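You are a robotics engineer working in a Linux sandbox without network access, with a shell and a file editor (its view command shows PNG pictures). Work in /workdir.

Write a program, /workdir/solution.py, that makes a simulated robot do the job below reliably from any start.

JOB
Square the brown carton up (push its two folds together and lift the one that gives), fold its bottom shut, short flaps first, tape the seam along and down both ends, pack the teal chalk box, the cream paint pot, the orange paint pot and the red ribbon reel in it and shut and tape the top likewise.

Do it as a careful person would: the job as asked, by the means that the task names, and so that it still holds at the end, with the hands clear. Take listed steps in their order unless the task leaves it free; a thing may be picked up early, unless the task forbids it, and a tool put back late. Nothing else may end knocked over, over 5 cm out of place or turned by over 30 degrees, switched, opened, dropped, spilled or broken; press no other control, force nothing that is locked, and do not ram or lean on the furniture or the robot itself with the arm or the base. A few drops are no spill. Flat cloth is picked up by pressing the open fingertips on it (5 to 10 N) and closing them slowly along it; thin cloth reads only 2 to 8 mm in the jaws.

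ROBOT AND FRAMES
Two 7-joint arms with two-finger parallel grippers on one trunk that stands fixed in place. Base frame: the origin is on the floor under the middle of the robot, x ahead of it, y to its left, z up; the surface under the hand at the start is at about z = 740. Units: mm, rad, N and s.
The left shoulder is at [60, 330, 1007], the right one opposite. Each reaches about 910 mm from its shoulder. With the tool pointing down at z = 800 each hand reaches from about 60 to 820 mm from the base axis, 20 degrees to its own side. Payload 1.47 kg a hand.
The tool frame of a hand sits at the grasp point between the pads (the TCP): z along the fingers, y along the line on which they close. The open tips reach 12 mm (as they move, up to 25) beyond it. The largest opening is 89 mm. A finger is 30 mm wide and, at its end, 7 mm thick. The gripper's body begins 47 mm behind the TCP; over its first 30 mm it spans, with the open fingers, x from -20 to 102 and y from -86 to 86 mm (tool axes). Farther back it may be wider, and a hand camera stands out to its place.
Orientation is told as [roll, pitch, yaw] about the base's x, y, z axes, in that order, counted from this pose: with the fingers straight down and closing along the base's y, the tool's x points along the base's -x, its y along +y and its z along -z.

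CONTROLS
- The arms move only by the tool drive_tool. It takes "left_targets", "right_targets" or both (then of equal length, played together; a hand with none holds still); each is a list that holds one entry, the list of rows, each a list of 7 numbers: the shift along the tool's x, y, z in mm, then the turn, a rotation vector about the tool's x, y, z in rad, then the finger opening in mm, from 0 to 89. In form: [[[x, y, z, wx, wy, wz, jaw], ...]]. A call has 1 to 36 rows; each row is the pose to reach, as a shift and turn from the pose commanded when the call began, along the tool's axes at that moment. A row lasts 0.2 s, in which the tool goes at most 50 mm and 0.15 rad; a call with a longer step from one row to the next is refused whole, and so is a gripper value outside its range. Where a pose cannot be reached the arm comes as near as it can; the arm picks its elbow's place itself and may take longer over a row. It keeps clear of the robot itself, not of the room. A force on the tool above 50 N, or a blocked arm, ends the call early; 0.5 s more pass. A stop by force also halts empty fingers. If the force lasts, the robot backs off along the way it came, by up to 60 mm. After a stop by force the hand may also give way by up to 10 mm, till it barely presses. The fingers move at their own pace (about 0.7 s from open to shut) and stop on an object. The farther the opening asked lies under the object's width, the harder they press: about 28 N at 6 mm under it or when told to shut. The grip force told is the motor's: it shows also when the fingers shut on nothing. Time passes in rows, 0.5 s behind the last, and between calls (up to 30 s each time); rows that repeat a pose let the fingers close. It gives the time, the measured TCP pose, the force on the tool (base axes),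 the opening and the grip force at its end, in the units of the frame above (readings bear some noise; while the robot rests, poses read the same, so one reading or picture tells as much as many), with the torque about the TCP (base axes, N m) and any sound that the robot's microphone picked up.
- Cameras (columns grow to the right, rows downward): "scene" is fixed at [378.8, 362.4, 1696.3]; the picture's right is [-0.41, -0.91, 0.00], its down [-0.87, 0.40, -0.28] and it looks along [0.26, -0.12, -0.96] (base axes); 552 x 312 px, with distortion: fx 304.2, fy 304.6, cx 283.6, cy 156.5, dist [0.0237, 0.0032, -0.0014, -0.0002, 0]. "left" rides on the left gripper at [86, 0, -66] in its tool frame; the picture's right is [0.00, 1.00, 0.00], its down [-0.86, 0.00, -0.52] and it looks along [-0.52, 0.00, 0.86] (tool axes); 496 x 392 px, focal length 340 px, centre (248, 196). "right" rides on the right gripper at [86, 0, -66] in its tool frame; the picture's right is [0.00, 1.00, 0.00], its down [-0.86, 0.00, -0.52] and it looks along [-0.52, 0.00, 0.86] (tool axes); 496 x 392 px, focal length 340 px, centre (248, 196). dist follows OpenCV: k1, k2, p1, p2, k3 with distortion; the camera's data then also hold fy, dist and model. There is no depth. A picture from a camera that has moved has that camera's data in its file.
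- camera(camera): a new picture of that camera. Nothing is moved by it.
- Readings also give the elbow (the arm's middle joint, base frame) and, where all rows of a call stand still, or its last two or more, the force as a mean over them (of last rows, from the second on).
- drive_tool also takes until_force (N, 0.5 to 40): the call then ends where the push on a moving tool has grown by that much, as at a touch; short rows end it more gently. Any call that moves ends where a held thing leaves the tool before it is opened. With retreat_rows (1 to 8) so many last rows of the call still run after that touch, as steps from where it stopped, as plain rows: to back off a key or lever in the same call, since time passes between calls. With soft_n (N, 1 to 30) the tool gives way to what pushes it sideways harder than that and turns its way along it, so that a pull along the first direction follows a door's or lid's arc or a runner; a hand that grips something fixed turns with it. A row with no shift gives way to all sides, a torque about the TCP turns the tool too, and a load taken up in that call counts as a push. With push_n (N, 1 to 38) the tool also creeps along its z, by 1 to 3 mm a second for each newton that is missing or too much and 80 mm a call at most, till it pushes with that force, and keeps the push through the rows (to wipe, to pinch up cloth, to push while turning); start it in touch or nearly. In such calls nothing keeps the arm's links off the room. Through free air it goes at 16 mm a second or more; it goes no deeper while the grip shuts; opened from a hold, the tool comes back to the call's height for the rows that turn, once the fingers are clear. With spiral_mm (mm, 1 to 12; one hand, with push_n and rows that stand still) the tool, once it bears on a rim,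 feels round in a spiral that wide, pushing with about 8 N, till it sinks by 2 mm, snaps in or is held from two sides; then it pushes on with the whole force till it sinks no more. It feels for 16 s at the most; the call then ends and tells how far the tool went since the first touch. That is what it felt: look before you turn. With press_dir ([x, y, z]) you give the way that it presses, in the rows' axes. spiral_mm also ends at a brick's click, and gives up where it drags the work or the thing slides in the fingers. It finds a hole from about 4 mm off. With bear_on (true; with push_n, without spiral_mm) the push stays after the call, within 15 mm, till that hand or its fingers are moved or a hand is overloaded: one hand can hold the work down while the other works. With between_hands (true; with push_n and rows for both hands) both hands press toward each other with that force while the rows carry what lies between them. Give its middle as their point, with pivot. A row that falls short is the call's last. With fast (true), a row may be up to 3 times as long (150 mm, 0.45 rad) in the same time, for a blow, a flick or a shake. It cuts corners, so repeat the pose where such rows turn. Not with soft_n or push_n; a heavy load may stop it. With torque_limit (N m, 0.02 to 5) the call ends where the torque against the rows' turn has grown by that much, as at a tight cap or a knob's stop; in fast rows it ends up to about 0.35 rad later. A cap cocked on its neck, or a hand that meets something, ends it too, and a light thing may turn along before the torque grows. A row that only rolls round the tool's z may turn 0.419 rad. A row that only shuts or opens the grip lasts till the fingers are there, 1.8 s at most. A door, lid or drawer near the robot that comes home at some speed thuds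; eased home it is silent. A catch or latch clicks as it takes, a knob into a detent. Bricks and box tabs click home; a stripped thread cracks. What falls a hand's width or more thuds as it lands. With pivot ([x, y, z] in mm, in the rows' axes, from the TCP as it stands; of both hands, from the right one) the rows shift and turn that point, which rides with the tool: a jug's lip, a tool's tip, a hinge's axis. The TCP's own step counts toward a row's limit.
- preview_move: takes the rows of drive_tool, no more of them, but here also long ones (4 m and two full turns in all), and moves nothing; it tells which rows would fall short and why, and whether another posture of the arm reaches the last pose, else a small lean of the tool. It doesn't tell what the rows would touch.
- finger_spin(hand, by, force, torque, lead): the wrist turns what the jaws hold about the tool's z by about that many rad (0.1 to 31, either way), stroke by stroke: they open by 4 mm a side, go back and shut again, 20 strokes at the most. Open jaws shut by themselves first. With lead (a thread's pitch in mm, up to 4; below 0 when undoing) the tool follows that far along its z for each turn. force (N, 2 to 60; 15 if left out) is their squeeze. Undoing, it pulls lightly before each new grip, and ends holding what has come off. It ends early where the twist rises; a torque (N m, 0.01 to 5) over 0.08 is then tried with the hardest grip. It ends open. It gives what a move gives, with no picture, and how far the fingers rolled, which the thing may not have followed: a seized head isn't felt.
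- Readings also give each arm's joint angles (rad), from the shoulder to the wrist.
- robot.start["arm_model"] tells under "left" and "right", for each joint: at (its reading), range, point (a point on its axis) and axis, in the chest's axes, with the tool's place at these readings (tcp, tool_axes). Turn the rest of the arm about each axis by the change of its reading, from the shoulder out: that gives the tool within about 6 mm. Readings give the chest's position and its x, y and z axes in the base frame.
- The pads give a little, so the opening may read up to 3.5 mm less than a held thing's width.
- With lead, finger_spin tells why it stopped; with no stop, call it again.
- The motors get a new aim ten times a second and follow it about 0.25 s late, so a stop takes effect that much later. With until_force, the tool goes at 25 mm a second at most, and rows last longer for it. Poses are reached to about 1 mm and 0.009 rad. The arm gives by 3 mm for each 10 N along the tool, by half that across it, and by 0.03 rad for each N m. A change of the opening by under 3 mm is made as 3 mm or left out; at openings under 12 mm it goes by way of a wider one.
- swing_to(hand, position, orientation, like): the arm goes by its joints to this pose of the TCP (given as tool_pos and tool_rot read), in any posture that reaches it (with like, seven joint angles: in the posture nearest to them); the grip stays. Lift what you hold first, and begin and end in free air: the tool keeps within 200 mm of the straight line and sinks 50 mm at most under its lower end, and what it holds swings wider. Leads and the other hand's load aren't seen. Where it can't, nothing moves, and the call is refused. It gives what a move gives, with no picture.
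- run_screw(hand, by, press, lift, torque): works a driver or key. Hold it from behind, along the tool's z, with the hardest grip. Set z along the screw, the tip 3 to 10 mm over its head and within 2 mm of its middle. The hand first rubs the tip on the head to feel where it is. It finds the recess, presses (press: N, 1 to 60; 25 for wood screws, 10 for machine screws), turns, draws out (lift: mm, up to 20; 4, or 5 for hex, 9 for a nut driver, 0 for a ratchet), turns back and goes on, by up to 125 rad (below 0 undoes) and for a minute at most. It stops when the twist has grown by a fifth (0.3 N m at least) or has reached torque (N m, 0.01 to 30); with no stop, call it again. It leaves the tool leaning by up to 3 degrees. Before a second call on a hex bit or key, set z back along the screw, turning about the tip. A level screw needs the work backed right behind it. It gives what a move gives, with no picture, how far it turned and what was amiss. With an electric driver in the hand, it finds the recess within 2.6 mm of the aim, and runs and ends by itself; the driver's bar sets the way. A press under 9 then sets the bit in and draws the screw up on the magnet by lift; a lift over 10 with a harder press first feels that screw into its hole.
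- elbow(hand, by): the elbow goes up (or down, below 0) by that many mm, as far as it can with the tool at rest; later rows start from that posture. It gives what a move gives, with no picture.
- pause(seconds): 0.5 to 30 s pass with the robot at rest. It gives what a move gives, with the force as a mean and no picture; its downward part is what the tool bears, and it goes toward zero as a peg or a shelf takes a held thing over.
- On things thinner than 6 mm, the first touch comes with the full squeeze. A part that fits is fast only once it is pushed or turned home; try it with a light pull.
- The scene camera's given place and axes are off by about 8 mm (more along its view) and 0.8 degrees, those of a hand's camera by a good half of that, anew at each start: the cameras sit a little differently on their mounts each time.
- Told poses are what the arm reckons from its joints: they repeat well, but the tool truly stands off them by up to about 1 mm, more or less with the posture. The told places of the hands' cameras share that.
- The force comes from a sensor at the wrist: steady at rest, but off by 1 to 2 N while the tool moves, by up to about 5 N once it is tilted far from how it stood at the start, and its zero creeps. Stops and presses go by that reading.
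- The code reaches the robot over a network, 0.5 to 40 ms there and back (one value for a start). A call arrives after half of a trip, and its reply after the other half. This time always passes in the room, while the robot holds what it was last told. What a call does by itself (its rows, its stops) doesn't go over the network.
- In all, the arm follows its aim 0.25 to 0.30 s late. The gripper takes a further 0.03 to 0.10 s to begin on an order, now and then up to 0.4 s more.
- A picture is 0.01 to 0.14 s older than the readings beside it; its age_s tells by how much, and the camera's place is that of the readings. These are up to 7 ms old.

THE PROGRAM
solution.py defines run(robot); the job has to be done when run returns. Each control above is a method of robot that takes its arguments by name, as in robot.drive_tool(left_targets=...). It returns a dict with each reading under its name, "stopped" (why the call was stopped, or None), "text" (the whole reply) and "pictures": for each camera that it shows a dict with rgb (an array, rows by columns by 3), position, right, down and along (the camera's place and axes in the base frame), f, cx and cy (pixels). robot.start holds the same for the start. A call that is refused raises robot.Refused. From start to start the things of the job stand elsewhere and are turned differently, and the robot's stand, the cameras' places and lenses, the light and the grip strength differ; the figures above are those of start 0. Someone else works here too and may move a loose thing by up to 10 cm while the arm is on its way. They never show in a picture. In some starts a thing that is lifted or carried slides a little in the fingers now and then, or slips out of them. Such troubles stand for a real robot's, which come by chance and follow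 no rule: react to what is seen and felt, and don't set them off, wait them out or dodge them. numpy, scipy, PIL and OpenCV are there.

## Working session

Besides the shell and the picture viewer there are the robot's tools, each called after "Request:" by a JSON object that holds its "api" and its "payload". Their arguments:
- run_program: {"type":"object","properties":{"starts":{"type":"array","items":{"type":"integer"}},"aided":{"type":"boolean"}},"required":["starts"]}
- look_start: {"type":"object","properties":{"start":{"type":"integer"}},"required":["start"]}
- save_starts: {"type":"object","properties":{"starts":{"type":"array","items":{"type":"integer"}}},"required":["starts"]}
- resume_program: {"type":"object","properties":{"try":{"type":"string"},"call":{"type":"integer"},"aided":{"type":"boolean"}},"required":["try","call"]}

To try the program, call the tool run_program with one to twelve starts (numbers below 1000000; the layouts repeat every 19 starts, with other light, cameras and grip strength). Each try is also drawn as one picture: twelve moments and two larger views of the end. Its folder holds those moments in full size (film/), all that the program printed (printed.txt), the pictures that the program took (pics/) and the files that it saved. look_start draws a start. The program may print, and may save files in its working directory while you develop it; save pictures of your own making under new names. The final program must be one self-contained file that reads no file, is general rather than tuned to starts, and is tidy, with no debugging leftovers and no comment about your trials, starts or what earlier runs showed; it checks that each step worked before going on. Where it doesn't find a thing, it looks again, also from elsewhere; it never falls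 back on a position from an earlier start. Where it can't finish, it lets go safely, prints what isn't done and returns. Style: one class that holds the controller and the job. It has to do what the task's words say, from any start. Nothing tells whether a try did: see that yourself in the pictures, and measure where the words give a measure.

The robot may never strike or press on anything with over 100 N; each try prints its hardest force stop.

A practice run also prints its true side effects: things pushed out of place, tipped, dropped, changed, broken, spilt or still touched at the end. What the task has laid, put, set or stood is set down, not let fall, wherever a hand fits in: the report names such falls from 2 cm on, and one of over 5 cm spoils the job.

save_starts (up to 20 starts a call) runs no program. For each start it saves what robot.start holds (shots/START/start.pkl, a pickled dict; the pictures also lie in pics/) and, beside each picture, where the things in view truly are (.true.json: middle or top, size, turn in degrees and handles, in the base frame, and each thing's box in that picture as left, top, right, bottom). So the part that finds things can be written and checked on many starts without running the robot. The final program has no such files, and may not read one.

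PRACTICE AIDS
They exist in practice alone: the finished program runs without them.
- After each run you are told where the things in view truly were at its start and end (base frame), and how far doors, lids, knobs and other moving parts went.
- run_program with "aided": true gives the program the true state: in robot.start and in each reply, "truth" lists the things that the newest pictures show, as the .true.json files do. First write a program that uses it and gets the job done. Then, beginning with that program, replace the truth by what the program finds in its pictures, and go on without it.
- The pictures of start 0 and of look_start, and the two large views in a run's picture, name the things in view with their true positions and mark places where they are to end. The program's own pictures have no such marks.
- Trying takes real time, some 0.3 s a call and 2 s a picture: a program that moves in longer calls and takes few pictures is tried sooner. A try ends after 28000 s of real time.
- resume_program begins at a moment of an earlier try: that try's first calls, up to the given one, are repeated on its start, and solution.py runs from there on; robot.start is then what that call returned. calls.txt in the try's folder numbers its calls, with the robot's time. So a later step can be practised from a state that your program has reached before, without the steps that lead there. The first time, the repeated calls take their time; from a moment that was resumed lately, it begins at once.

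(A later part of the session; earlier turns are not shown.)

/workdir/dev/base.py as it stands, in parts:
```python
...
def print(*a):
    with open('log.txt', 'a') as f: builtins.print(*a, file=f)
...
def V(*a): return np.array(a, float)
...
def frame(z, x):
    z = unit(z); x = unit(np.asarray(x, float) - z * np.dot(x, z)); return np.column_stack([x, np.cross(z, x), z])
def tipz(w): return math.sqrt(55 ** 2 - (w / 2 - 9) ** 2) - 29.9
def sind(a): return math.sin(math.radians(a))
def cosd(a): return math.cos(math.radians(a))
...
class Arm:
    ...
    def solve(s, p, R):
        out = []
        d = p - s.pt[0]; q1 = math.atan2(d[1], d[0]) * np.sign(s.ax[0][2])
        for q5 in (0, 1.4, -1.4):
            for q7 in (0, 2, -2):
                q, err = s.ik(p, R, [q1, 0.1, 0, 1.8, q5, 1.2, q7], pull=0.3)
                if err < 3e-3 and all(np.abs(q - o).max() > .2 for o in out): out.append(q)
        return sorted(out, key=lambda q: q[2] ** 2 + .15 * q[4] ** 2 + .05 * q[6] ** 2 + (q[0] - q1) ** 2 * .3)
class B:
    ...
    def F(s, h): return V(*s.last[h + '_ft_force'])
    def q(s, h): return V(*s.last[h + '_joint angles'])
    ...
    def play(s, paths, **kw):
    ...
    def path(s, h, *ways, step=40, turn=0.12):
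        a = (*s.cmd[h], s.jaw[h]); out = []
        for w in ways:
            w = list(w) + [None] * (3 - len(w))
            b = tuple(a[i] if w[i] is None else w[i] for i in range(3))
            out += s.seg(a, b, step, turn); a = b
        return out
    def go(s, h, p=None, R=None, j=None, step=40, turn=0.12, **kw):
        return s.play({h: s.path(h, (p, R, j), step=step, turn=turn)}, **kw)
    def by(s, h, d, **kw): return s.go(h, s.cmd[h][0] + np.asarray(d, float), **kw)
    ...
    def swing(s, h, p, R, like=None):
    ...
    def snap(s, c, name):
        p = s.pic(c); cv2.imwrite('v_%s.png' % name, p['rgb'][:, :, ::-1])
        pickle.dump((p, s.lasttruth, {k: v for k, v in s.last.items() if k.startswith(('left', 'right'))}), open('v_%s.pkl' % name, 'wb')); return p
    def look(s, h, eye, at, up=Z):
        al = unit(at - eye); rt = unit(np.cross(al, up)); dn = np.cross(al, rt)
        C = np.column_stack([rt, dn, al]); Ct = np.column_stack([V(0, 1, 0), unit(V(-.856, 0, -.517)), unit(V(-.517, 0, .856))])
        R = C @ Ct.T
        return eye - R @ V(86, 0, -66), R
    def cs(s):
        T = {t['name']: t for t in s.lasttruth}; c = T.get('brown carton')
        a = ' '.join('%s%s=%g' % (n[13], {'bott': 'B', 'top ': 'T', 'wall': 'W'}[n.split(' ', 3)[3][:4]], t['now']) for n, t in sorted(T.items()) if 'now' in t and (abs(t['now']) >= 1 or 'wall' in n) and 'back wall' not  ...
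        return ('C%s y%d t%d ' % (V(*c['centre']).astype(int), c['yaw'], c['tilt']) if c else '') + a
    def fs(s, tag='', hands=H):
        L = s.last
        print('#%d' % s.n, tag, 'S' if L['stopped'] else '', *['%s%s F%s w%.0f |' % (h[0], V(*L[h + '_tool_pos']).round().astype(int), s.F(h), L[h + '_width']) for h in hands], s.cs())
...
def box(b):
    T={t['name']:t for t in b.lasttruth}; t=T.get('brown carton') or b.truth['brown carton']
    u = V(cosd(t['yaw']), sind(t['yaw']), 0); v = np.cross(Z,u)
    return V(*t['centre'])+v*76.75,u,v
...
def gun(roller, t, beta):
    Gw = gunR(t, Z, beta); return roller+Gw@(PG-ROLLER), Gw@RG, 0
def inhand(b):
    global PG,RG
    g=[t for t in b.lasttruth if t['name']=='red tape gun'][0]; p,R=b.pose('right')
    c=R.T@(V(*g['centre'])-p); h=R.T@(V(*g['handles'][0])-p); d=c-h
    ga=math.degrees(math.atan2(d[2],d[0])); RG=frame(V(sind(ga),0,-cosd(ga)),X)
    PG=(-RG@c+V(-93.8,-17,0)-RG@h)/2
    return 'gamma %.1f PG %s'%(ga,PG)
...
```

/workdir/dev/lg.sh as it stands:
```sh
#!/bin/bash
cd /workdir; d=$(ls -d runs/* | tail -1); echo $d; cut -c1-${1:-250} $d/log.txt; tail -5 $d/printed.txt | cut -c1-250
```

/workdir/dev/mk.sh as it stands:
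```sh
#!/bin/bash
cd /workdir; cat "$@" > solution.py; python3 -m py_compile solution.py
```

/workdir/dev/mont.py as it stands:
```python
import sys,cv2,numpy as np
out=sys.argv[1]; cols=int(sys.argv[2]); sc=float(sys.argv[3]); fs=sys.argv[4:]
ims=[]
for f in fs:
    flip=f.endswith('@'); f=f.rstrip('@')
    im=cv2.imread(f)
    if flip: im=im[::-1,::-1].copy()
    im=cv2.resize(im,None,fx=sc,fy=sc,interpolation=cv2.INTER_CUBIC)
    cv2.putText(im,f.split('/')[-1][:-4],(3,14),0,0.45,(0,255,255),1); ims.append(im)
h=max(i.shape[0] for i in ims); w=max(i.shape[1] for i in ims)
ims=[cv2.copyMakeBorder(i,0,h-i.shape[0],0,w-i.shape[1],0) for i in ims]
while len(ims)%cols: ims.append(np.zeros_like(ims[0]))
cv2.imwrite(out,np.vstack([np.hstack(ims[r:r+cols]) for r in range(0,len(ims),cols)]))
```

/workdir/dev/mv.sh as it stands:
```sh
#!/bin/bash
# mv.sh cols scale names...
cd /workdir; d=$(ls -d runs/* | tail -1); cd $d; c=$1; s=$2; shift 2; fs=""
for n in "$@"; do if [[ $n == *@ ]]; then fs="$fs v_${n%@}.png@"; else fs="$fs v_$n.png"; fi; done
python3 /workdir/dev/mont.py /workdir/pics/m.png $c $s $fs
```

View /workdir/pics/m.png

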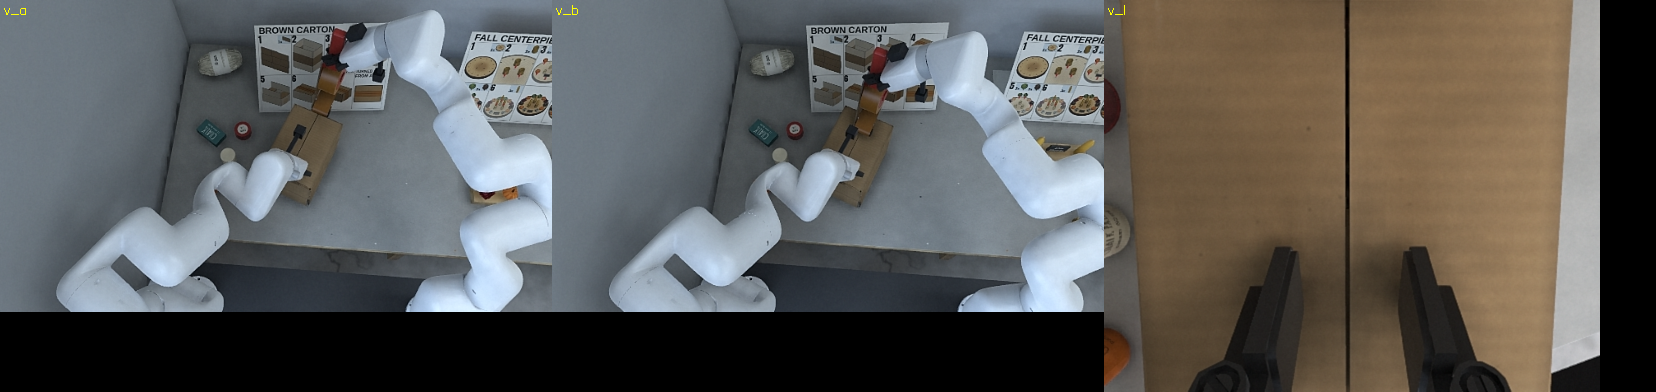

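```bash
cd /workdir
cat >> dev/base.py <<'E'
def gq(b,tag=''):
    L=b.last; print('#%d'%b.n,tag,'S' if L['stopped'] else '','F%s T%s w%.1f'%(b.F('right'),L['right_torque'],L['right_width']),'lF',b.F('left'),b.cs())
E
cat > dev/e16.py <<'E'
def run(robot):
    b = B(robot); b.jaw['left']=33; b.snap('scene','0'); print(inhand(b))
    c,u,v=box(b); t=-u; top=c+Z*51.5; E=top+u*113.5; N=top-u*113.5
    b.by('left',Z*25,step=5); gq(b,'left up')
    b.by('left',v*150+Z*30-u*20)
    p,R=b.look('left',top+v*190+u*40+Z*130,top+u*70,up=-Z); print([q.round(1).tolist() for q in b.arm['left'].solve(p,R)])
    b.swing('left',p,R); b.snap('left','a')
    for x in (100,150,200,220):
        b.go('right',*gun(E-u*x+Z*(12-4),t,95-max(0,x-100)*.2),step=8); gq(b,x)
        if x==150: b.snap('left','b')
    b.snap('left','c'); b.snap('scene','d')
    c,u,v=box(b); top=c+Z*51.5; N=top-u*113.5
    RL=frame(-Z*cosd(25)-v*sind(25),v)
    hp_=lambda h:(top+v*55-u*30+Z*h-RL@V(-15,0,tipz(60)),RL,60)
    b.swing('left',*hp_(60)[:2]); b.go('left',*hp_(5),step=15); b.go('left',*hp_(-5),step=2); gq(b,'left holds')
    def K(a,d,be): return gun(N+(-u*sind(a)+Z*cosd(a))*(12-d),t,be)
    for a,d,be in ((0,3,60),(30,3,45),(60,4,35),(90,5,25)):
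        b.go('right',*K(a,d,be),step=3,turn=.06); gq(b,a)
    b.snap('scene','e')
    for h in (10,25,45):
        b.go('right',*gun(N-Z*h-u*(12-6),t,25),step=4); gq(b,h)
    b.snap('scene','f')
E
dev/mk.sh dev/base.py dev/e16.py
```

```text
(no output)
```

Request:
{"api": "resume_program", "payload": {"try": "026_start1", "call": 144, "aided": true}}

```text
start 1: the program ran to its end; ended at 274 s after 24 calls; force stops 0; side effects: kit carton back is still touched; kit carton back bottom is still touched; tape gun is still touched; picture: runs/027_start1/film.png
truly, at the start (base frame, mm): brown carton middle [499.0, 70.0, 742.0], turned -95.0 degrees; teal chalk box middle [579.0, 355.0, 752.0], turned 55.0 degrees; brown carton inside top [457.0, 73.0, 819.0], turned -95.0 degrees; cream paint pot middle [490.0, 285.0, 767.0], turned 79.0 degrees; orange paint pot middle [388.0, 333.0, 767.0], turned 154.0 degrees; red ribbon reel middle [592.0, 251.0, 755.0], turned 109.0 degrees; brown carton back wall middle [487.0, -80.0, 751.0], turned to 178.0 degrees (shut 90.0, open 0.0); brown carton back bottom flap middle [401.0, -73.0, 751.0], turned to 0.0 degrees (shut 90.0, open 0.0); brown carton back top flap middle [573.0, -87.0, 751.0], turned to 0.0 degrees (shut 90.0, open 0.0); brown carton front bottom flap middle [413.0, 76.0, 742.0], turned to -0.0 degrees (shut 90.0, open 0.0); brown carton left wall middle [502.0, 105.0, 748.0], turned to 2.0 degrees (shut 90.0, open 0.0); brown carton left bottom flap middle [420.0, 111.0, 748.0], turned to 0.0 degrees (shut 90.0, open 0.0); brown carton front top flap middle [585.0, 63.0, 742.0], turned to -0.0 degrees (shut 90.0, open 0.0); red tape gun middle [459.0, -300.0, 769.0],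 turned 14.0 degrees; brown carton left top flap middle [584.0, 98.0, 748.0], turned to 0.0 degrees (shut 90.0, open 0.0); carton leaflet middle [784.0, 4.0, 873.0], turned -85.0 degrees
truly, at the end (base frame, mm): brown carton middle [461.0, -17.0, 864.0], turned -21.0 degrees; teal chalk box middle [579.0, 355.0, 752.0], turned 55.0 degrees; brown carton inside top [488.0, 54.0, 906.0], turned -21.0 degrees; cream paint pot middle [490.0, 285.0, 767.0], turned 79.0 degrees; orange paint pot middle [388.0, 333.0, 767.0], turned 154.0 degrees; red ribbon reel middle [592.0, 251.0, 755.0], turned 109.0 degrees; brown carton back bottom flap middle [503.0, 90.0, 912.0], turned to 90.1 degrees (shut 90.0, open 0.0); brown carton back wall middle [516.0, 126.0, 864.0], turned to 90.3 degrees (shut 90.0, open 0.0); red tape gun middle [263.0, 148.0, 1000.0], turned -23.0 degrees; brown carton left bottom flap middle [420.0, 80.0, 908.0], turned to 89.8 degrees (shut 90.0, open 0.0); brown carton front bottom flap middle [475.0, 18.0, 912.0], turned to 90.1 degrees (shut 90.0, open 0.0); brown carton left wall middle [384.0, 94.0, 864.0], turned to 89.7 degrees (shut 90.0, open 0.0); brown carton right bottom flap middle [558.0, 28.0, 908.0], turned to 89.8 degrees (shut 90.0, open 0.0); brown carton back top flap middle [516.0, 126.0, 778.0], turned to 0.3 degrees (shut 90.0, open 0.0); brown carton right wall middle [593.0, 15.0, 864.0], turned to 89.7 degrees (shut 90.0, open 0.0); brown carton left top flap middle [384.0, 94.0, 782.0], turned to 0.0 degrees (shut 90.0, open 0.0)
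truly, parts that move: brown carton back wall turns from 90 (shut) to 0 (open) degrees: 178 at the start, 90.1 to 178 on the way, 90.3 at the end; brown carton back bottom flap turns from 90 (shut) to 0 (open) degrees: 0 at the start, 0 to 90.3 on the way, 90.1 at the end; brown carton back top flap turns from 90 (shut) to 0 (open) degrees: 0 at the start, 0 to 0.7 on the way, 0.3 at the end; brown carton front bottom flap turns from 90 (shut) to 0 (open) degrees: -0 at the start, -0 to 90.3 on the way, 90.1 at the end; brown carton left wall turns from 90 (shut) to 0 (open) degrees: 2 at the start, 2 to 89.9 on the way, 89.7 at the end; brown carton left bottom flap turns from 90 (shut) to 0 (open) degrees: 0 at the start, 0 to 90 on the way, 89.8 at the end; brown carton front top flap turns from 90 (shut) to 0 (open) degrees: -0 at the start, -0.2 to 0.2 on the way, 0.2 at the end; brown carton left top flap turns from 90 (shut) to 0 (open) degrees: 0 at the start, 0 to 0 on the way, 0 at the end
```

```bash
cd /workdir; dev/lg.sh 170; dev/mv.sh 3 1 a b c d e f
```

```text
runs/027_start1
gamma 44.3 PG [-68.1 -17.   -3.1]
#2 left up  F[ 1.1 -0.9  2.6] T[0.19, 0.35, 0.09] w22.0 lF [ 0.4  0.5 -0.1] C[453 -14 864] y-22 t90 bB=90.1 fB=90.1 lB=89.8 lW=89.7 rB=89.8
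[[0.2, 0.2, 0.0, 1.7, 0.4, 1.3, 1.4]]
   >> heard rip, rip
#6 100  F[ 1.1 -0.7  5.5] T[0.16, 0.35, 0.02] w22.0 lF [ 0.3 -0.3 -0.1] C[453 -14 864] y-22 t90 bB=90.1 fB=90.1 lB=89.8 lW=89.7 rB=89.8 rW=89.7
   >> heard rip
#7 150  F[ 1.4 -0.9  6.2] T[0.12, 0.08, 0.08] w22.0 lF [ 0.3 -0.1  0.1] C[453 -14 864] y-22 t90 bB=90.1 fB=90.1 lB=89.8 lW=89.7 rB=89.8 rW=89.7
   >> heard rip, rip
#9 200  F[ 1.4 -0.8  5.9] T[0.11, -0.3, 0.09] w22.0 lF [ 0.3 -0.1 -0.3] C[453 -15 864] y-22 t90 bB=90.1 fB=90.1 lB=89.8 lW=89.7 rB=89.8 rW=89.7
   >> heard rip
#10 220  F[ 1.5 -1.1  5.3] T[0.05, -0.33, 0.14] w22.0 lF [ 0.5 -0.3 -0.2] C[453 -15 864] y-22 t90 bB=90.1 fB=90.1 lB=89.8 lW=89.7 rB=89.8 rW=89.7
#15 left holds  F[ 1.5 -1.   5.5] T[0.02, -0.31, 0.17] w22.0 lF [-5.   0.1 22. ] C[453 -15 864] y-22 t90 bB=90.1 fB=90.1 lB=89.8 lW=89.7 rB=89.8 rW=89.7
#16 0  F[ 1.2 -0.9  3.8] T[-0.04, -0.43, 0.16] w22.0 lF [-4.8  1.1 21.9] C[453 -14 864] y-22 t90 bB=90.1 fB=90.1 lB=89.8 lW=89.7 rB=89.8 rW=89.7
   OFF right [-1.2 -0.1 -6.1] 0.009 q [0.016, -0.853, 1.192, 2.433, 0.339, 0.222, 2.728] []
#17 30  F[-1.7  0.4  0.6] T[0.18, 0.28, 0.16] w22.0 lF [-4.1  1.6 22. ] C[453 -14 864] y-22 t90 bB=90.1 fB=90.1 lB=89.8 lW=89.7 rB=89.8 rW=89.7
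#18 60  F[ 0.1 -1.2 -2.9] T[0.18, 0.41, 0.18] w22.0 lF [-4.1  1.3 21.8] C[453 -14 864] y-22 t90 bB=90.1 fB=90.1 lB=89.8 lW=89.7 rB=89.8 rW=89.7
#19 90  F[-1.5 -0.3 -0.6] T[0.06, 0.17, 0.14] w22.0 lF [-3.7  1.6 22. ] C[453 -14 864] y-22 t90 bB=90.1 fB=90.1 lB=89.8 lW=89.7 rB=89.8 rW=89.7
#21 10  F[-6.1  0.7  5.5] T[-0.21, -0.35, 0.08] w22.0 lF [-3.9  1.3 21.9] C[453 -14 864] y-22 t90 bB=90.1 fB=90.1 lB=89.8 lW=89.7 rB=89.8 rW=89.7
#22 25  F[-8.   2.7  9. ] T[-0.27, -1.07, 0.25] w24.1 lF [-1.1  0.2 20. ] C[457 -15 864] y-21 t90 bB=90.1 fB=90.1 lB=89.8 lW=89.7 rB=89.8 rW=89.7
#23 45  F[-10.2   3.9   9.3] T[-0.32, -1.13, 0.34] w29.6 lF [ 3.  -2.  16.9] C[461 -17 864] y-21 t90 bB=90.1 fB=90.1 lB=89.8 lW=89.7 rB=89.8 rW=89.7
```

View /workdir/pics/m.png

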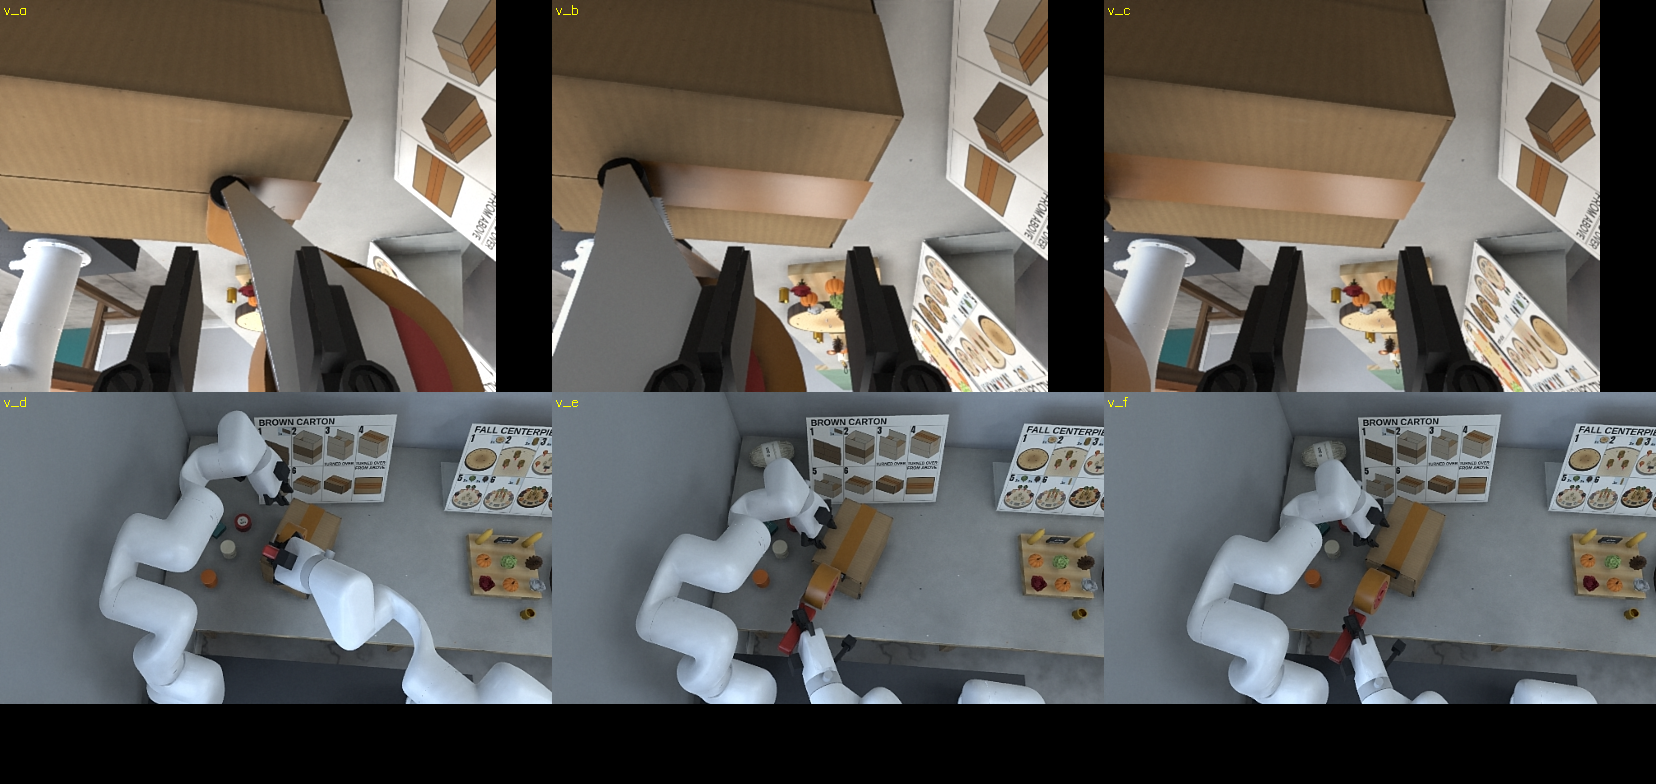

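```bash
cd /workdir
cat >> dev/base.py <<'E'
def mv(b,h,*ways,step=4,turn=.08,hold=3):
    P=b.path(h,*ways,step=step,turn=turn); return b.play({h:P+[P[-1]]*hold})
E
cat > dev/e17.py <<'E'
def run(robot):
    b = B(robot); b.jaw['left']=33; b.snap('scene','0'); print(inhand(b))
    c,u,v=box(b); t=-u; top=c+Z*51.5; E=top+u*113.5
    b.by('left',-Z*5,step=2)
    def W(h,d,be=100): return gun(E-Z*h+u*(12-d),t,be)
    mv(b,'right',W(62,-8),step=15); F0=b.F('right'); T0=V(*b.last['right_torque'])
    def rp(tag): print(tag,'N %.1f up %.1f  T/.2 %.1f w %.1f'%((b.F('right')-F0)@u,(b.F('right')-F0)[2],(V(*b.last['right_torque'])-T0)@v/.205,b.last['right_width']),b.F('left'))
    h=62
    for d in (0,4,6,8,10,12,15):
        mv(b,'right',W(h,d),step=2); rp(('press',d)); h-=5
        r=mv(b,'right',W(h,d),step=2); rp(('roll',h))
        if r.get('heard'): break
    for d in (6,3):
        h-=8; mv(b,'right',W(h+8,d),W(h,d),step=2); rp(('light',h,d))
    mv(b,'right',W(5,3),step=3); rp(5)
    def K(a,d,be): return gun(E+(u*cosd(a)+Z*sind(a))*(12-d),t,be)
    for a,d in ((0,3),(30,2),(60,2),(90,2)):
        mv(b,'right',K(a,d,100),step=3); rp(a)
    for x in (10,30,90):
        mv(b,'right',gun(E-u*x+Z*(12-3),t,100-x/5),step=6); rp(x)
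    b.by('left',Z*25,step=5); b.by('left',v*150+Z*30-u*20)
    p,R=b.look('left',top+v*150+u*230+Z*90,top+u*110-Z*20,up=-Z); print([q.round(1).tolist() for q in b.arm['left'].solve(p,R)])
    b.swing('left',p,R); b.snap('left','a'); b.fs()
E
dev/mk.sh dev/base.py dev/e17.py
```

```text
(no output)
```

Request:
{"api": "resume_program", "payload": {"try": "025_start1", "call": 126, "aided": true}}

```text
start 1: the program crashed; ended at 265 s after 26 calls; force stops 0; side effects: tape gun is still touched; picture: runs/028_start1/film.png
truly, at the start (base frame, mm): brown carton middle [499.0, 70.0, 742.0], turned -95.0 degrees; teal chalk box middle [579.0, 355.0, 752.0], turned 55.0 degrees; brown carton inside top [457.0, 73.0, 819.0], turned -95.0 degrees; cream paint pot middle [490.0, 285.0, 767.0], turned 79.0 degrees; orange paint pot middle [388.0, 333.0, 767.0], turned 154.0 degrees; red ribbon reel middle [592.0, 251.0, 755.0], turned 109.0 degrees; brown carton back wall middle [487.0, -80.0, 751.0], turned to 178.0 degrees (shut 90.0, open 0.0); brown carton back bottom flap middle [401.0, -73.0, 751.0], turned to 0.0 degrees (shut 90.0, open 0.0); brown carton back top flap middle [573.0, -87.0, 751.0], turned to 0.0 degrees (shut 90.0, open 0.0); brown carton front bottom flap middle [413.0, 76.0, 742.0], turned to -0.0 degrees (shut 90.0, open 0.0); brown carton left wall middle [502.0, 105.0, 748.0], turned to 2.0 degrees (shut 90.0, open 0.0); brown carton left bottom flap middle [420.0, 111.0, 748.0], turned to 0.0 degrees (shut 90.0, open 0.0); brown carton front top flap middle [585.0, 63.0, 742.0], turned to -0.0 degrees (shut 90.0, open 0.0); red tape gun middle [459.0, -300.0, 769.0], turned 14.0 degrees; brown carton left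 top flap middle [584.0, 98.0, 748.0], turned to 0.0 degrees (shut 90.0, open 0.0); carton leaflet middle [784.0, 4.0, 873.0], turned -85.0 degrees
truly, at the end (base frame, mm): brown carton middle [459.0, -18.0, 864.0], turned -22.0 degrees; teal chalk box middle [579.0, 355.0, 752.0], turned 55.0 degrees; brown carton inside top [488.0, 54.0, 906.0], turned -22.0 degrees; cream paint pot middle [490.0, 285.0, 767.0], turned 79.0 degrees; orange paint pot middle [388.0, 333.0, 767.0], turned 154.0 degrees; red ribbon reel middle [592.0, 251.0, 755.0], turned 109.0 degrees; red tape gun middle [538.0, 32.0, 1073.0], turned -24.0 degrees; brown carton back bottom flap middle [503.0, 89.0, 912.0], turned to 90.3 degrees (shut 90.0, open 0.0); brown carton left bottom flap middle [420.0, 81.0, 908.0], turned to 90.0 degrees (shut 90.0, open 0.0); brown carton back wall middle [517.0, 125.0, 864.0], turned to 90.1 degrees (shut 90.0, open 0.0); brown carton left wall middle [385.0, 96.0, 864.0], turned to 89.9 degrees (shut 90.0, open 0.0); brown carton front bottom flap middle [474.0, 18.0, 912.0], turned to 90.3 degrees (shut 90.0, open 0.0); brown carton left top flap middle [385.0, 96.0, 782.0], turned to 0.0 degrees (shut 90.0, open 0.0); brown carton front top flap middle [459.0, -18.0, 778.0], turned to 0.1 degrees (shut 90.0, open 0.0); carton leaflet middle [784.0, 4.0, 873.0], turned -85.0 degrees; ball of yarn middle [835.0, 355.0, 779.0], turned -70.0 degrees
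truly, parts that move: brown carton back wall turns from 90 (shut) to 0 (open) degrees: 178 at the start, 90.1 to 178 on the way, 90.1 at the end; brown carton back bottom flap turns from 90 (shut) to 0 (open) degrees: 0 at the start, 0 to 90.3 on the way, 90.3 at the end; brown carton back top flap turns from 90 (shut) to 0 (open) degrees: 0 at the start, 0 to 0 on the way, 0 at the end; brown carton front bottom flap turns from 90 (shut) to 0 (open) degrees: -0 at the start, -0 to 90.3 on the way, 90.3 at the end; brown carton left wall turns from 90 (shut) to 0 (open) degrees: 2 at the start, 2 to 89.9 on the way, 89.9 at the end; brown carton left bottom flap turns from 90 (shut) to 0 (open) degrees: 0 at the start, 0 to 90 on the way, 90 at the end; brown carton front top flap turns from 90 (shut) to 0 (open) degrees: -0 at the start, -0 to 0.3 on the way, 0.1 at the end; brown carton left top flap turns from 90 (shut) to 0 (open) degrees: 0 at the start, 0 to 0 on the way, 0 at the end
Traceback (most recent call last):
  File "solution.py", line 224, in run
    b.swing('left',p,R); b.snap('left','a'); b.fs()
    ~~~~~~~^^^^^^^^^^^^
  File "solution.py", line 136, in swing
    rep = s.take(s.r.swing_to(hand=h, position=[float(v) for v in p], orientation=[float(v) for v in R2rpy(R)], **kw))
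                 ~~~~~~~~~~~~^^^^^^^^^^^^^^^^^^^^^^^^^^^^^^^^^^^^^^^^^^^^^^^^^^^^^^^^^^^^^^^^^^^^^^^^^^^^^^^^^^^^^^^^
Refused: it found no way there; nothing moved
```

```bash
cd /workdir; dev/lg.sh 170; dev/mv.sh 1 1.3 a
```

```text
runs/028_start1
gamma 44.9 PG [-67.6 -17.1  -3.2]
('press', 0) N 0.6 up -0.4  T/.2 0.0 w 22.0 [-3.6  2.2 17.3]
('roll', 57) N 1.0 up -0.3  T/.2 -0.0 w 22.0 [-3.9  2.1 17.4]
('press', 4) N 2.3 up -0.4  T/.2 -2.1 w 22.0 [-3.8  2.1 17.1]
('roll', 52) N 2.4 up -0.5  T/.2 -2.1 w 22.0 [-3.8  2.3 17.3]
('press', 6) N 2.8 up -0.7  T/.2 -2.5 w 22.0 [-3.7  2.1 17.4]
('roll', 47) N 2.8 up -0.4  T/.2 -2.7 w 22.0 [-3.9  2.2 17.4]
('press', 8) N 3.7 up -0.7  T/.2 -3.1 w 22.0 [-3.6  2.  17.5]
('roll', 42) N 3.5 up -0.8  T/.2 -3.2 w 22.0 [-3.5  2.1 17.3]
   >> heard rip
('press', 10) N 4.3 up -0.8  T/.2 -3.9 w 22.0 [-3.7  2.  17.2]
   >> heard rip
('roll', 37) N 4.6 up -0.5  T/.2 -3.8 w 22.0 [-3.8  2.2 17.4]
('light', 29, 6) N 2.8 up -0.5  T/.2 -2.3 w 22.0 [-3.6  2.3 17.5]
('light', 21, 3) N 1.4 up -0.7  T/.2 -0.9 w 22.0 [-3.6  2.  17.4]
5 N 1.1 up 0.0  T/.2 -0.9 w 22.0 [-3.6  2.1 17.1]
0 N 1.0 up 0.0  T/.2 0.1 w 22.0 [-3.4  2.3 17.2]
30 N 0.6 up -0.5  T/.2 0.4 w 22.0 [-3.5  2.  17.4]
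60 N 0.8 up -0.5  T/.2 0.5 w 22.0 [-3.3  2.1 17.2]
90 N 0.1 up -0.3  T/.2 0.1 w 22.0 [-3.6  2.  17.2]
10 N 0.7 up 2.9  T/.2 1.1 w 22.0 [-3.1  2.  16.9]
   >> heard rip
30 N 0.9 up 6.6  T/.2 1.4 w 22.0 [-3.1  2.  17.1]
   >> heard rip, rip, rip
90 N 0.7 up 4.4  T/.2 0.5 w 22.0 [-3.2  1.9 17. ]
   OFF left [-0.4  0.8 -6.4] 0.008 q [0.38, -0.368, 0.255, 2.597, -0.031, 0.476, 0.281] []
[]
    return self._answer()
           ~~~~~~~~~~~~^^
Refused: it found no way there; nothing moved[ WARN:0@0.007] global loadsave.cpp:275 findDecoder imread_('v_a.png'): can't open/read file: check file path/integrity
Traceback (most recent call last):
  File "/workdir/dev/mont.py", line 8, in <module>
    im=cv2.resize(im,None,fx=sc,fy=sc,interpolation=cv2.INTER_CUBIC)
cv2.error: OpenCV(4.12.0) /io/opencv/modules/imgproc/src/resize.cpp:4208: error: (-215:Assertion failed) !ssize.empty() in function 'resize'
```

View /workdir/pics/m.png

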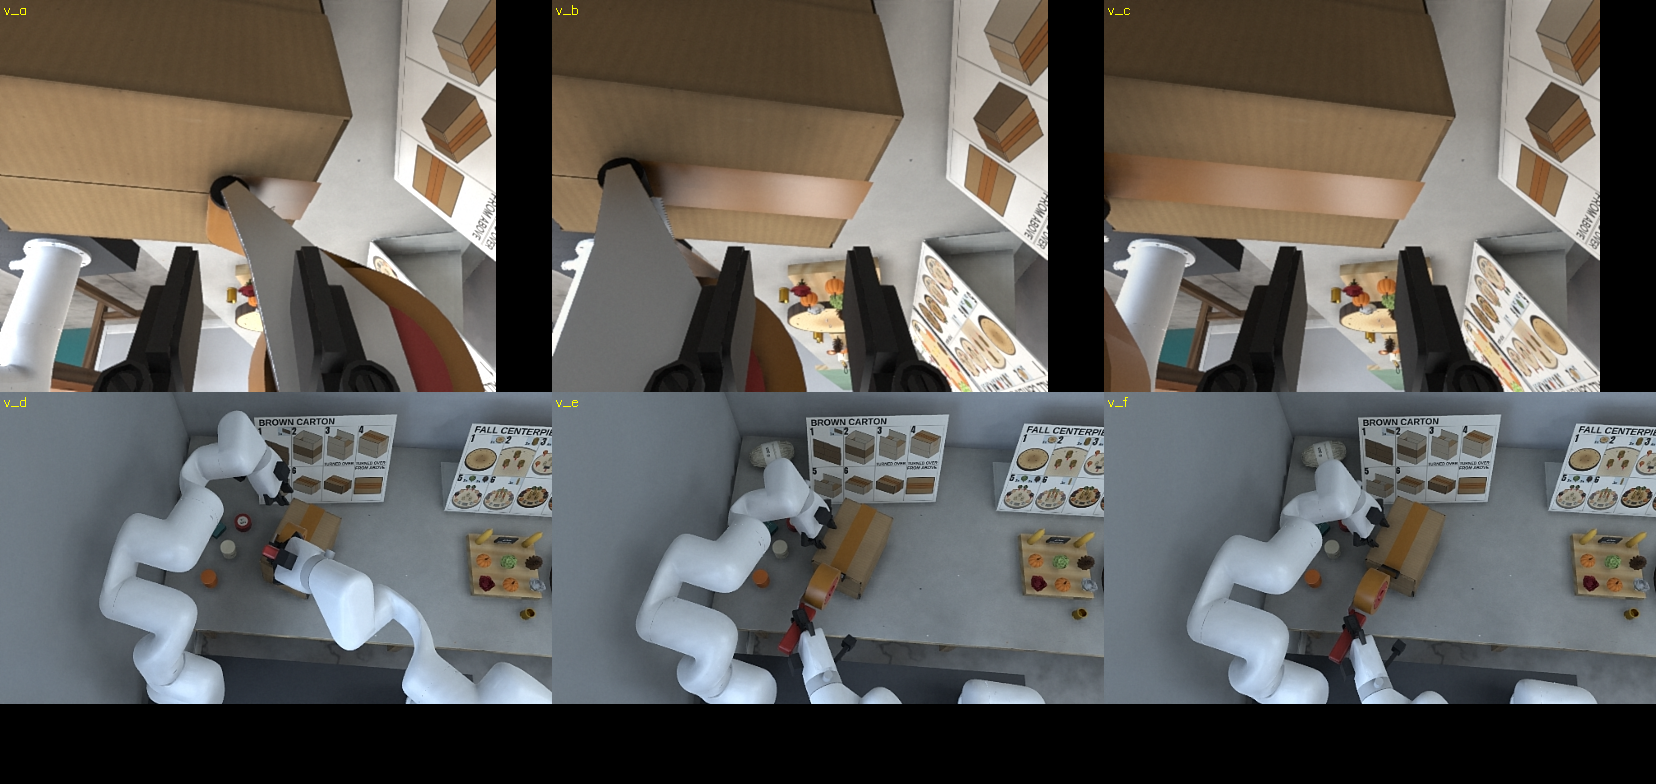

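```bash
cd /workdir
cat >> dev/base.py <<'E'
def peek(b,h,eye,at,name):
    for up in (-Z,Z,X,-X,Y,-Y):
        p,R=b.look(h,eye,at,up=up); qs=b.arm[h].solve(p,R)
        if qs and R[2,2]<-.2:
            try: b.swing(h,p,R,qs[0])
            except Exception as e: print(e); continue
            return b.snap(h,name)
    print('no view',name)
E
tail -2 runs/028_start1/calls.txt
cat > dev/e18.py <<'E'
def run(robot):
    b = B(robot); b.snap('scene','0'); print(inhand(b))
    c,u,v=box(b); t=-u; top=c+Z*51.5; E=top+u*113.5
    b.by('left',Z*80)
    peek(b,'left',top+v*150+u*160+Z*130,top+u*110-Z*20,'a')
    b.by('left',Z*80+v*50-u*100)
    mv(b,'right',gun(E-u*120+Z*(12-3),t,80),step=6); gq(b,120)
    mv(b,'right',gun(E-u*120+Z*(12+30),t,80),step=6); gq(b,'lift')
    peek(b,'left',top+v*190+u*20+Z*60,top+u*20+Z*10,'b')
    mv(b,'right',gun(E-u*180+Z*(12+30),t,80),step=6); gq(b,'air'); b.snap('left','c')
    mv(b,'right',gun(E-u*180+Z*(12-3),t,80),step=4); gq(b,'down'); b.snap('left','d')
    mv(b,'right',gun(E-u*200+Z*(12-3),t,80),step=4); gq(b,'on'); b.snap('left','e')
    for be in (100,115,125,132,138,144):
        mv(b,'right',gun(E-u*200+Z*(12-3),t,be),step=10); gq(b,be)
    b.snap('left','f')
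    mv(b,'right',gun(E-u*200+Z*(12+40),t,140),step=10); gq(b,'lift'); b.snap('left','g')
E
dev/mk.sh dev/base.py dev/e18.py
```

```text
150 263.2 s drive_tool
151 264.5 s drive_tool
```

Request:
{"api": "resume_program", "payload": {"try": "028_start1", "call": 151, "aided": true}}

```text
start 1: the program ran to its end; ended at 300 s after 24 calls; force stops 0; side effects: tape gun is still touched; picture: runs/029_start1/film.png
truly, at the start (base frame, mm): brown carton middle [499.0, 70.0, 742.0], turned -95.0 degrees; teal chalk box middle [579.0, 355.0, 752.0], turned 55.0 degrees; brown carton inside top [457.0, 73.0, 819.0], turned -95.0 degrees; cream paint pot middle [490.0, 285.0, 767.0], turned 79.0 degrees; orange paint pot middle [388.0, 333.0, 767.0], turned 154.0 degrees; red ribbon reel middle [592.0, 251.0, 755.0], turned 109.0 degrees; brown carton back wall middle [487.0, -80.0, 751.0], turned to 178.0 degrees (shut 90.0, open 0.0); brown carton back bottom flap middle [401.0, -73.0, 751.0], turned to 0.0 degrees (shut 90.0, open 0.0); brown carton back top flap middle [573.0, -87.0, 751.0], turned to 0.0 degrees (shut 90.0, open 0.0); brown carton front bottom flap middle [413.0, 76.0, 742.0], turned to -0.0 degrees (shut 90.0, open 0.0); brown carton left wall middle [502.0, 105.0, 748.0], turned to 2.0 degrees (shut 90.0, open 0.0); brown carton left bottom flap middle [420.0, 111.0, 748.0], turned to 0.0 degrees (shut 90.0, open 0.0); brown carton front top flap middle [585.0, 63.0, 742.0], turned to -0.0 degrees (shut 90.0, open 0.0); red tape gun middle [459.0, -300.0, 769.0], turned 14.0 degrees; brown carton left top flap middle [584.0, 98.0, 748.0], turned to 0.0 degrees (shut 90.0, open 0.0); carton leaflet middle [784.0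, 4.0, 873.0], turned -85.0 degrees
truly, at the end (base frame, mm): brown carton middle [459.0, -18.0, 864.0], turned -22.0 degrees; teal chalk box middle [579.0, 355.0, 752.0], turned 55.0 degrees; brown carton inside top [488.0, 53.0, 906.0], turned -22.0 degrees; cream paint pot middle [490.0, 285.0, 767.0], turned 79.0 degrees; orange paint pot middle [388.0, 333.0, 767.0], turned 154.0 degrees; red ribbon reel middle [592.0, 251.0, 755.0], turned 109.0 degrees; red tape gun middle [543.0, 30.0, 1022.0], turned 159.0 degrees; brown carton back bottom flap middle [503.0, 89.0, 912.0], turned to 90.3 degrees (shut 90.0, open 0.0); brown carton back wall middle [517.0, 125.0, 864.0], turned to 90.2 degrees (shut 90.0, open 0.0); brown carton right bottom flap middle [556.0, 26.0, 908.0], turned to 90.0 degrees (shut 90.0, open 0.0); brown carton front bottom flap middle [474.0, 17.0, 912.0], turned to 90.3 degrees (shut 90.0, open 0.0); brown carton left bottom flap middle [420.0, 81.0, 908.0], turned to 90.0 degrees (shut 90.0, open 0.0); brown carton right wall middle [592.0, 12.0, 864.0], turned to 89.8 degrees (shut 90.0, open 0.0); brown carton left wall middle [384.0, 95.0, 864.0], turned to 89.8 degrees (shut 90.0, open 0.0); brown carton left top flap middle [384.0, 95.0, 782.0], turned to 0.0 degrees (shut 90.0, open 0.0); brown carton front top flap middle [459.0, -18.0, 778.0], turned to 0.4 degrees (shut 90.0, open 0.0)
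truly, parts that move: brown carton back wall turns from 90 (shut) to 0 (open) degrees: 178 at the start, 90.1 to 178 on the way, 90.2 at the end; brown carton back bottom flap turns from 90 (shut) to 0 (open) degrees: 0 at the start, 0 to 90.3 on the way, 90.3 at the end; brown carton back top flap turns from 90 (shut) to 0 (open) degrees: 0 at the start, 0 to 0.4 on the way, 0.4 at the end; brown carton front bottom flap turns from 90 (shut) to 0 (open) degrees: -0 at the start, -0 to 90.3 on the way, 90.3 at the end; brown carton left wall turns from 90 (shut) to 0 (open) degrees: 2 at the start, 2 to 89.9 on the way, 89.8 at the end; brown carton left bottom flap turns from 90 (shut) to 0 (open) degrees: 0 at the start, 0 to 90 on the way, 90 at the end; brown carton front top flap turns from 90 (shut) to 0 (open) degrees: -0 at the start, -0 to 0.7 on the way, 0.4 at the end; brown carton left top flap turns from 90 (shut) to 0 (open) degrees: 0 at the start, 0 to 0 on the way, 0 at the end
```

```bash
cd /workdir; rm pics/m.png; dev/lg.sh 110; dev/mv.sh 4 0.8 a@ b@ c@ d@ e@ f@ g@
```

```text
runs/029_start1
gamma 44.7 PG [-67.5 -17.7  -3.3]
   >> heard rip
#6 120  F[ 1.  -1.6  2.6] T[0.11, 0.02, 0.09] w22.0 lF [ 0.3 -0.2  0. ] C[459 -18 864] y-22 t90 bB=90.3 fB=90.
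#7 lift  F[ 0.5 -0.8 -4.1] T[0.16, 0.2, 0.1] w22.0 lF [ 0.3  0.1 -0.2] C[459 -18 864] y-22 t90 bB=90.3 fB=90.3
#10 air  F[ 0.  -0.7 -4.1] T[0.15, 0.14, 0.04] w22.0 lF [ 0.6 -0.5 -0.2] C[459 -18 864] y-22 t90 bB=90.3 fB=90
#12 down  F[ 0.6 -0.6 -1. ] T[0.23, 0.15, 0.1] w22.0 lF [ 0.7 -0.5 -0.1] C[459 -18 864] y-22 t90 bB=90.3 fB=90
   >> heard snap, rip
#14 on  F[ 1.5 -1.1  2.8] T[0.08, 0.12, 0.15] w22.0 lF [ 0.8 -0.5  0.1] C[459 -18 864] y-22 t90 bB=90.3 fB=90.
#16 100  F[-0.6 -0.8 -1.1] T[0.26, 0.25, 0.01] w22.0 lF [ 0.3 -0.7 -0.1] C[459 -18 864] y-22 t90 bB=90.3 fB=90
#17 115  F[-0.1 -0.8 -2.1] T[0.13, 0.19, 0.04] w22.0 lF [ 0.4 -0.7 -0.2] C[459 -18 864] y-22 t90 bB=90.3 fB=90
#18 125  F[ 0.7 -0.7 -1.3] T[0.15, 0.29, 0.07] w22.0 lF [ 0.2 -0.6  0.1] C[459 -18 864] y-22 t90 bB=90.3 fB=90
#19 132  F[-1.1  0.2  6.2] T[0.21, 0.54, -0.02] w22.0 lF [ 0.3 -0.7 -0.2] C[459 -18 864] y-22 t90 bB=90.3 fB=9
#20 138  F[ 2.2 -1.8 21.6] T[0.5, 0.92, 0.06] w22.4 lF [ 0.1 -0.4 -0.1] C[459 -18 864] y-22 t90 bB=90.3 fB=90.
#21 144  F[ 9.9 -4.2 30.9] T[0.71, 1.04, 0.04] w24.1 lF [ 0.5 -0.2 -0.1] C[459 -18 864] y-22 t90 bB=90.3 fB=90
#23 lift  F[ 0.  -0.5 -4.6] T[0.04, -0.16, -0.01] w22.0 lF [ 0.3 -0.1  0. ] C[459 -18 864] y-22 t90 bB=90.3 fB
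```

View /workdir/pics/m.png

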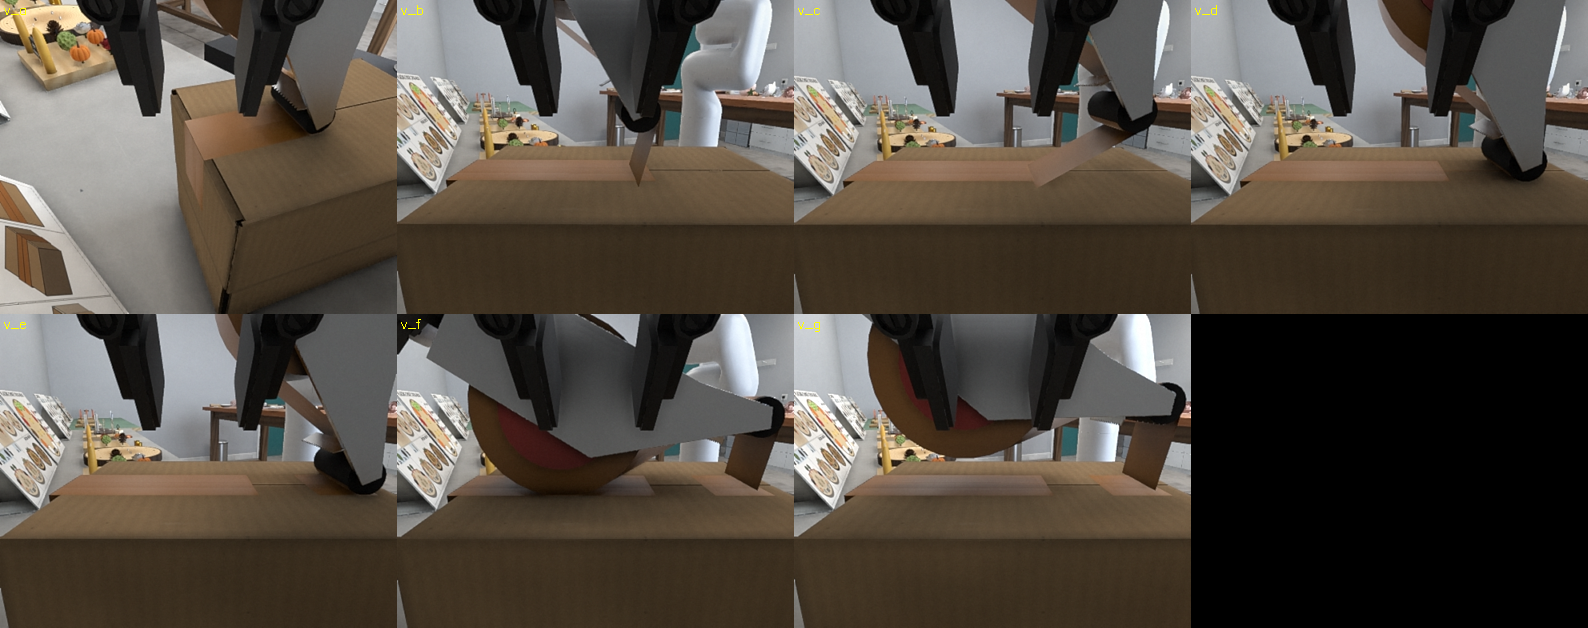

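```bash
cd /workdir
tail -1 runs/029_start1/calls.txt
cat > dev/e19.py <<'E'
def run(robot):
    b = B(robot); b.snap('scene','0'); print(inhand(b))
    c,u,v=box(b); t=-u; top=c+Z*51.5; E=top+u*113.5
    mv(b,'right',gun(E-u*200+Z*(12+40),t,90),step=20); gq(b,'90')
    for h in (60,80,100,130,160):
        r=mv(b,'right',gun(E-u*200+Z*(12+h),t,90),step=10); gq(b,h); b.snap('left','h%d'%h)
        if r.get('heard'): print(r['text'][-300:]); break
E
dev/mk.sh dev/base.py dev/e19.py
```

```text
175 300.4 s camera
```

Request:
{"api": "resume_program", "payload": {"try": "029_start1", "call": 175, "aided": true}}

```text
start 1: the program ran to its end; ended at 309 s after 8 calls; force stops 0; side effects: tape gun is still touched; picture: runs/030_start1/film.png
truly, at the start (base frame, mm): brown carton middle [499.0, 70.0, 742.0], turned -95.0 degrees; teal chalk box middle [579.0, 355.0, 752.0], turned 55.0 degrees; brown carton inside top [457.0, 73.0, 819.0], turned -95.0 degrees; cream paint pot middle [490.0, 285.0, 767.0], turned 79.0 degrees; orange paint pot middle [388.0, 333.0, 767.0], turned 154.0 degrees; red ribbon reel middle [592.0, 251.0, 755.0], turned 109.0 degrees; brown carton back wall middle [487.0, -80.0, 751.0], turned to 178.0 degrees (shut 90.0, open 0.0); brown carton back bottom flap middle [401.0, -73.0, 751.0], turned to 0.0 degrees (shut 90.0, open 0.0); brown carton back top flap middle [573.0, -87.0, 751.0], turned to 0.0 degrees (shut 90.0, open 0.0); brown carton front bottom flap middle [413.0, 76.0, 742.0], turned to -0.0 degrees (shut 90.0, open 0.0); brown carton left wall middle [502.0, 105.0, 748.0], turned to 2.0 degrees (shut 90.0, open 0.0); brown carton left bottom flap middle [420.0, 111.0, 748.0], turned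 to 0.0 degrees (shut 90.0, open 0.0); brown carton front top flap middle [585.0, 63.0, 742.0], turned to -0.0 degrees (shut 90.0, open 0.0); red tape gun middle [459.0, -300.0, 769.0], turned 14.0 degrees; brown carton left top flap middle [584.0, 98.0, 748.0], turned to 0.0 degrees (shut 90.0, open 0.0); carton leaflet middle [784.0, 4.0, 873.0], turned -85.0 degrees
truly, at the end (base frame, mm): brown carton middle [459.0, -18.0, 864.0], turned -22.0 degrees; teal chalk box middle [579.0, 355.0, 752.0], turned 55.0 degrees; brown carton inside top [488.0, 53.0, 906.0], turned -22.0 degrees; cream paint pot middle [490.0, 285.0, 767.0], turned 79.0 degrees; orange paint pot middle [388.0, 333.0, 767.0], turned 154.0 degrees; red ribbon reel middle [592.0, 251.0, 755.0], turned 109.0 degrees; red tape gun middle [455.0, 67.0, 1168.0], turned 116.0 degrees; brown carton back bottom flap middle [503.0, 89.0, 912.0], turned to 90.3 degrees (shut 90.0, open 0.0); brown carton back wall middle [517.0, 125.0, 864.0], turned to 90.2 degrees (shut 90.0, open 0.0); brown carton front bottom flap middle [474.0, 17.0, 912.0], turned to 90.3 degrees (shut 90.0, open 0.0); brown carton left bottom flap middle [420.0, 81.0, 908.0], turned to 90.0 degrees (shut 90.0, open 0.0); brown carton right wall middle [592.0, 12.0, 864.0], turned to 89.8 degrees (shut 90.0, open 0.0); brown carton left wall middle [384.0, 95.0, 864.0], turned to 89.8 degrees (shut 90.0, open 0.0); brown carton left top flap middle [384.0, 95.0, 782.0], turned to 0.0 degrees (shut 90.0, open 0.0); brown carton front top flap middle [459.0, -18.0, 778.0], turned to 0.4 degrees (shut 90.0, open 0.0); carton leaflet middle [784.0, 4.0, 873.0], turned -85.0 degrees
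truly, parts that move: brown carton back wall turns from 90 (shut) to 0 (open) degrees: 178 at the start, 90.1 to 178 on the way, 90.2 at the end; brown carton back bottom flap turns from 90 (shut) to 0 (open) degrees: 0 at the start, 0 to 90.3 on the way, 90.3 at the end; brown carton back top flap turns from 90 (shut) to 0 (open) degrees: 0 at the start, 0 to 0 on the way, 0 at the end; brown carton front bottom flap turns from 90 (shut) to 0 (open) degrees: -0 at the start, -0 to 90.3 on the way, 90.3 at the end; brown carton left wall turns from 90 (shut) to 0 (open) degrees: 2 at the start, 2 to 89.9 on the way, 89.8 at the end; brown carton left bottom flap turns from 90 (shut) to 0 (open) degrees: 0 at the start, 0 to 90 on the way, 90 at the end; brown carton front top flap turns from 90 (shut) to 0 (open) degrees: -0 at the start, -0 to 0.7 on the way, 0.4 at the end; brown carton left top flap turns from 90 (shut) to 0 (open) degrees: 0 at the start, 0 to 0 on the way, 0 at the end
```

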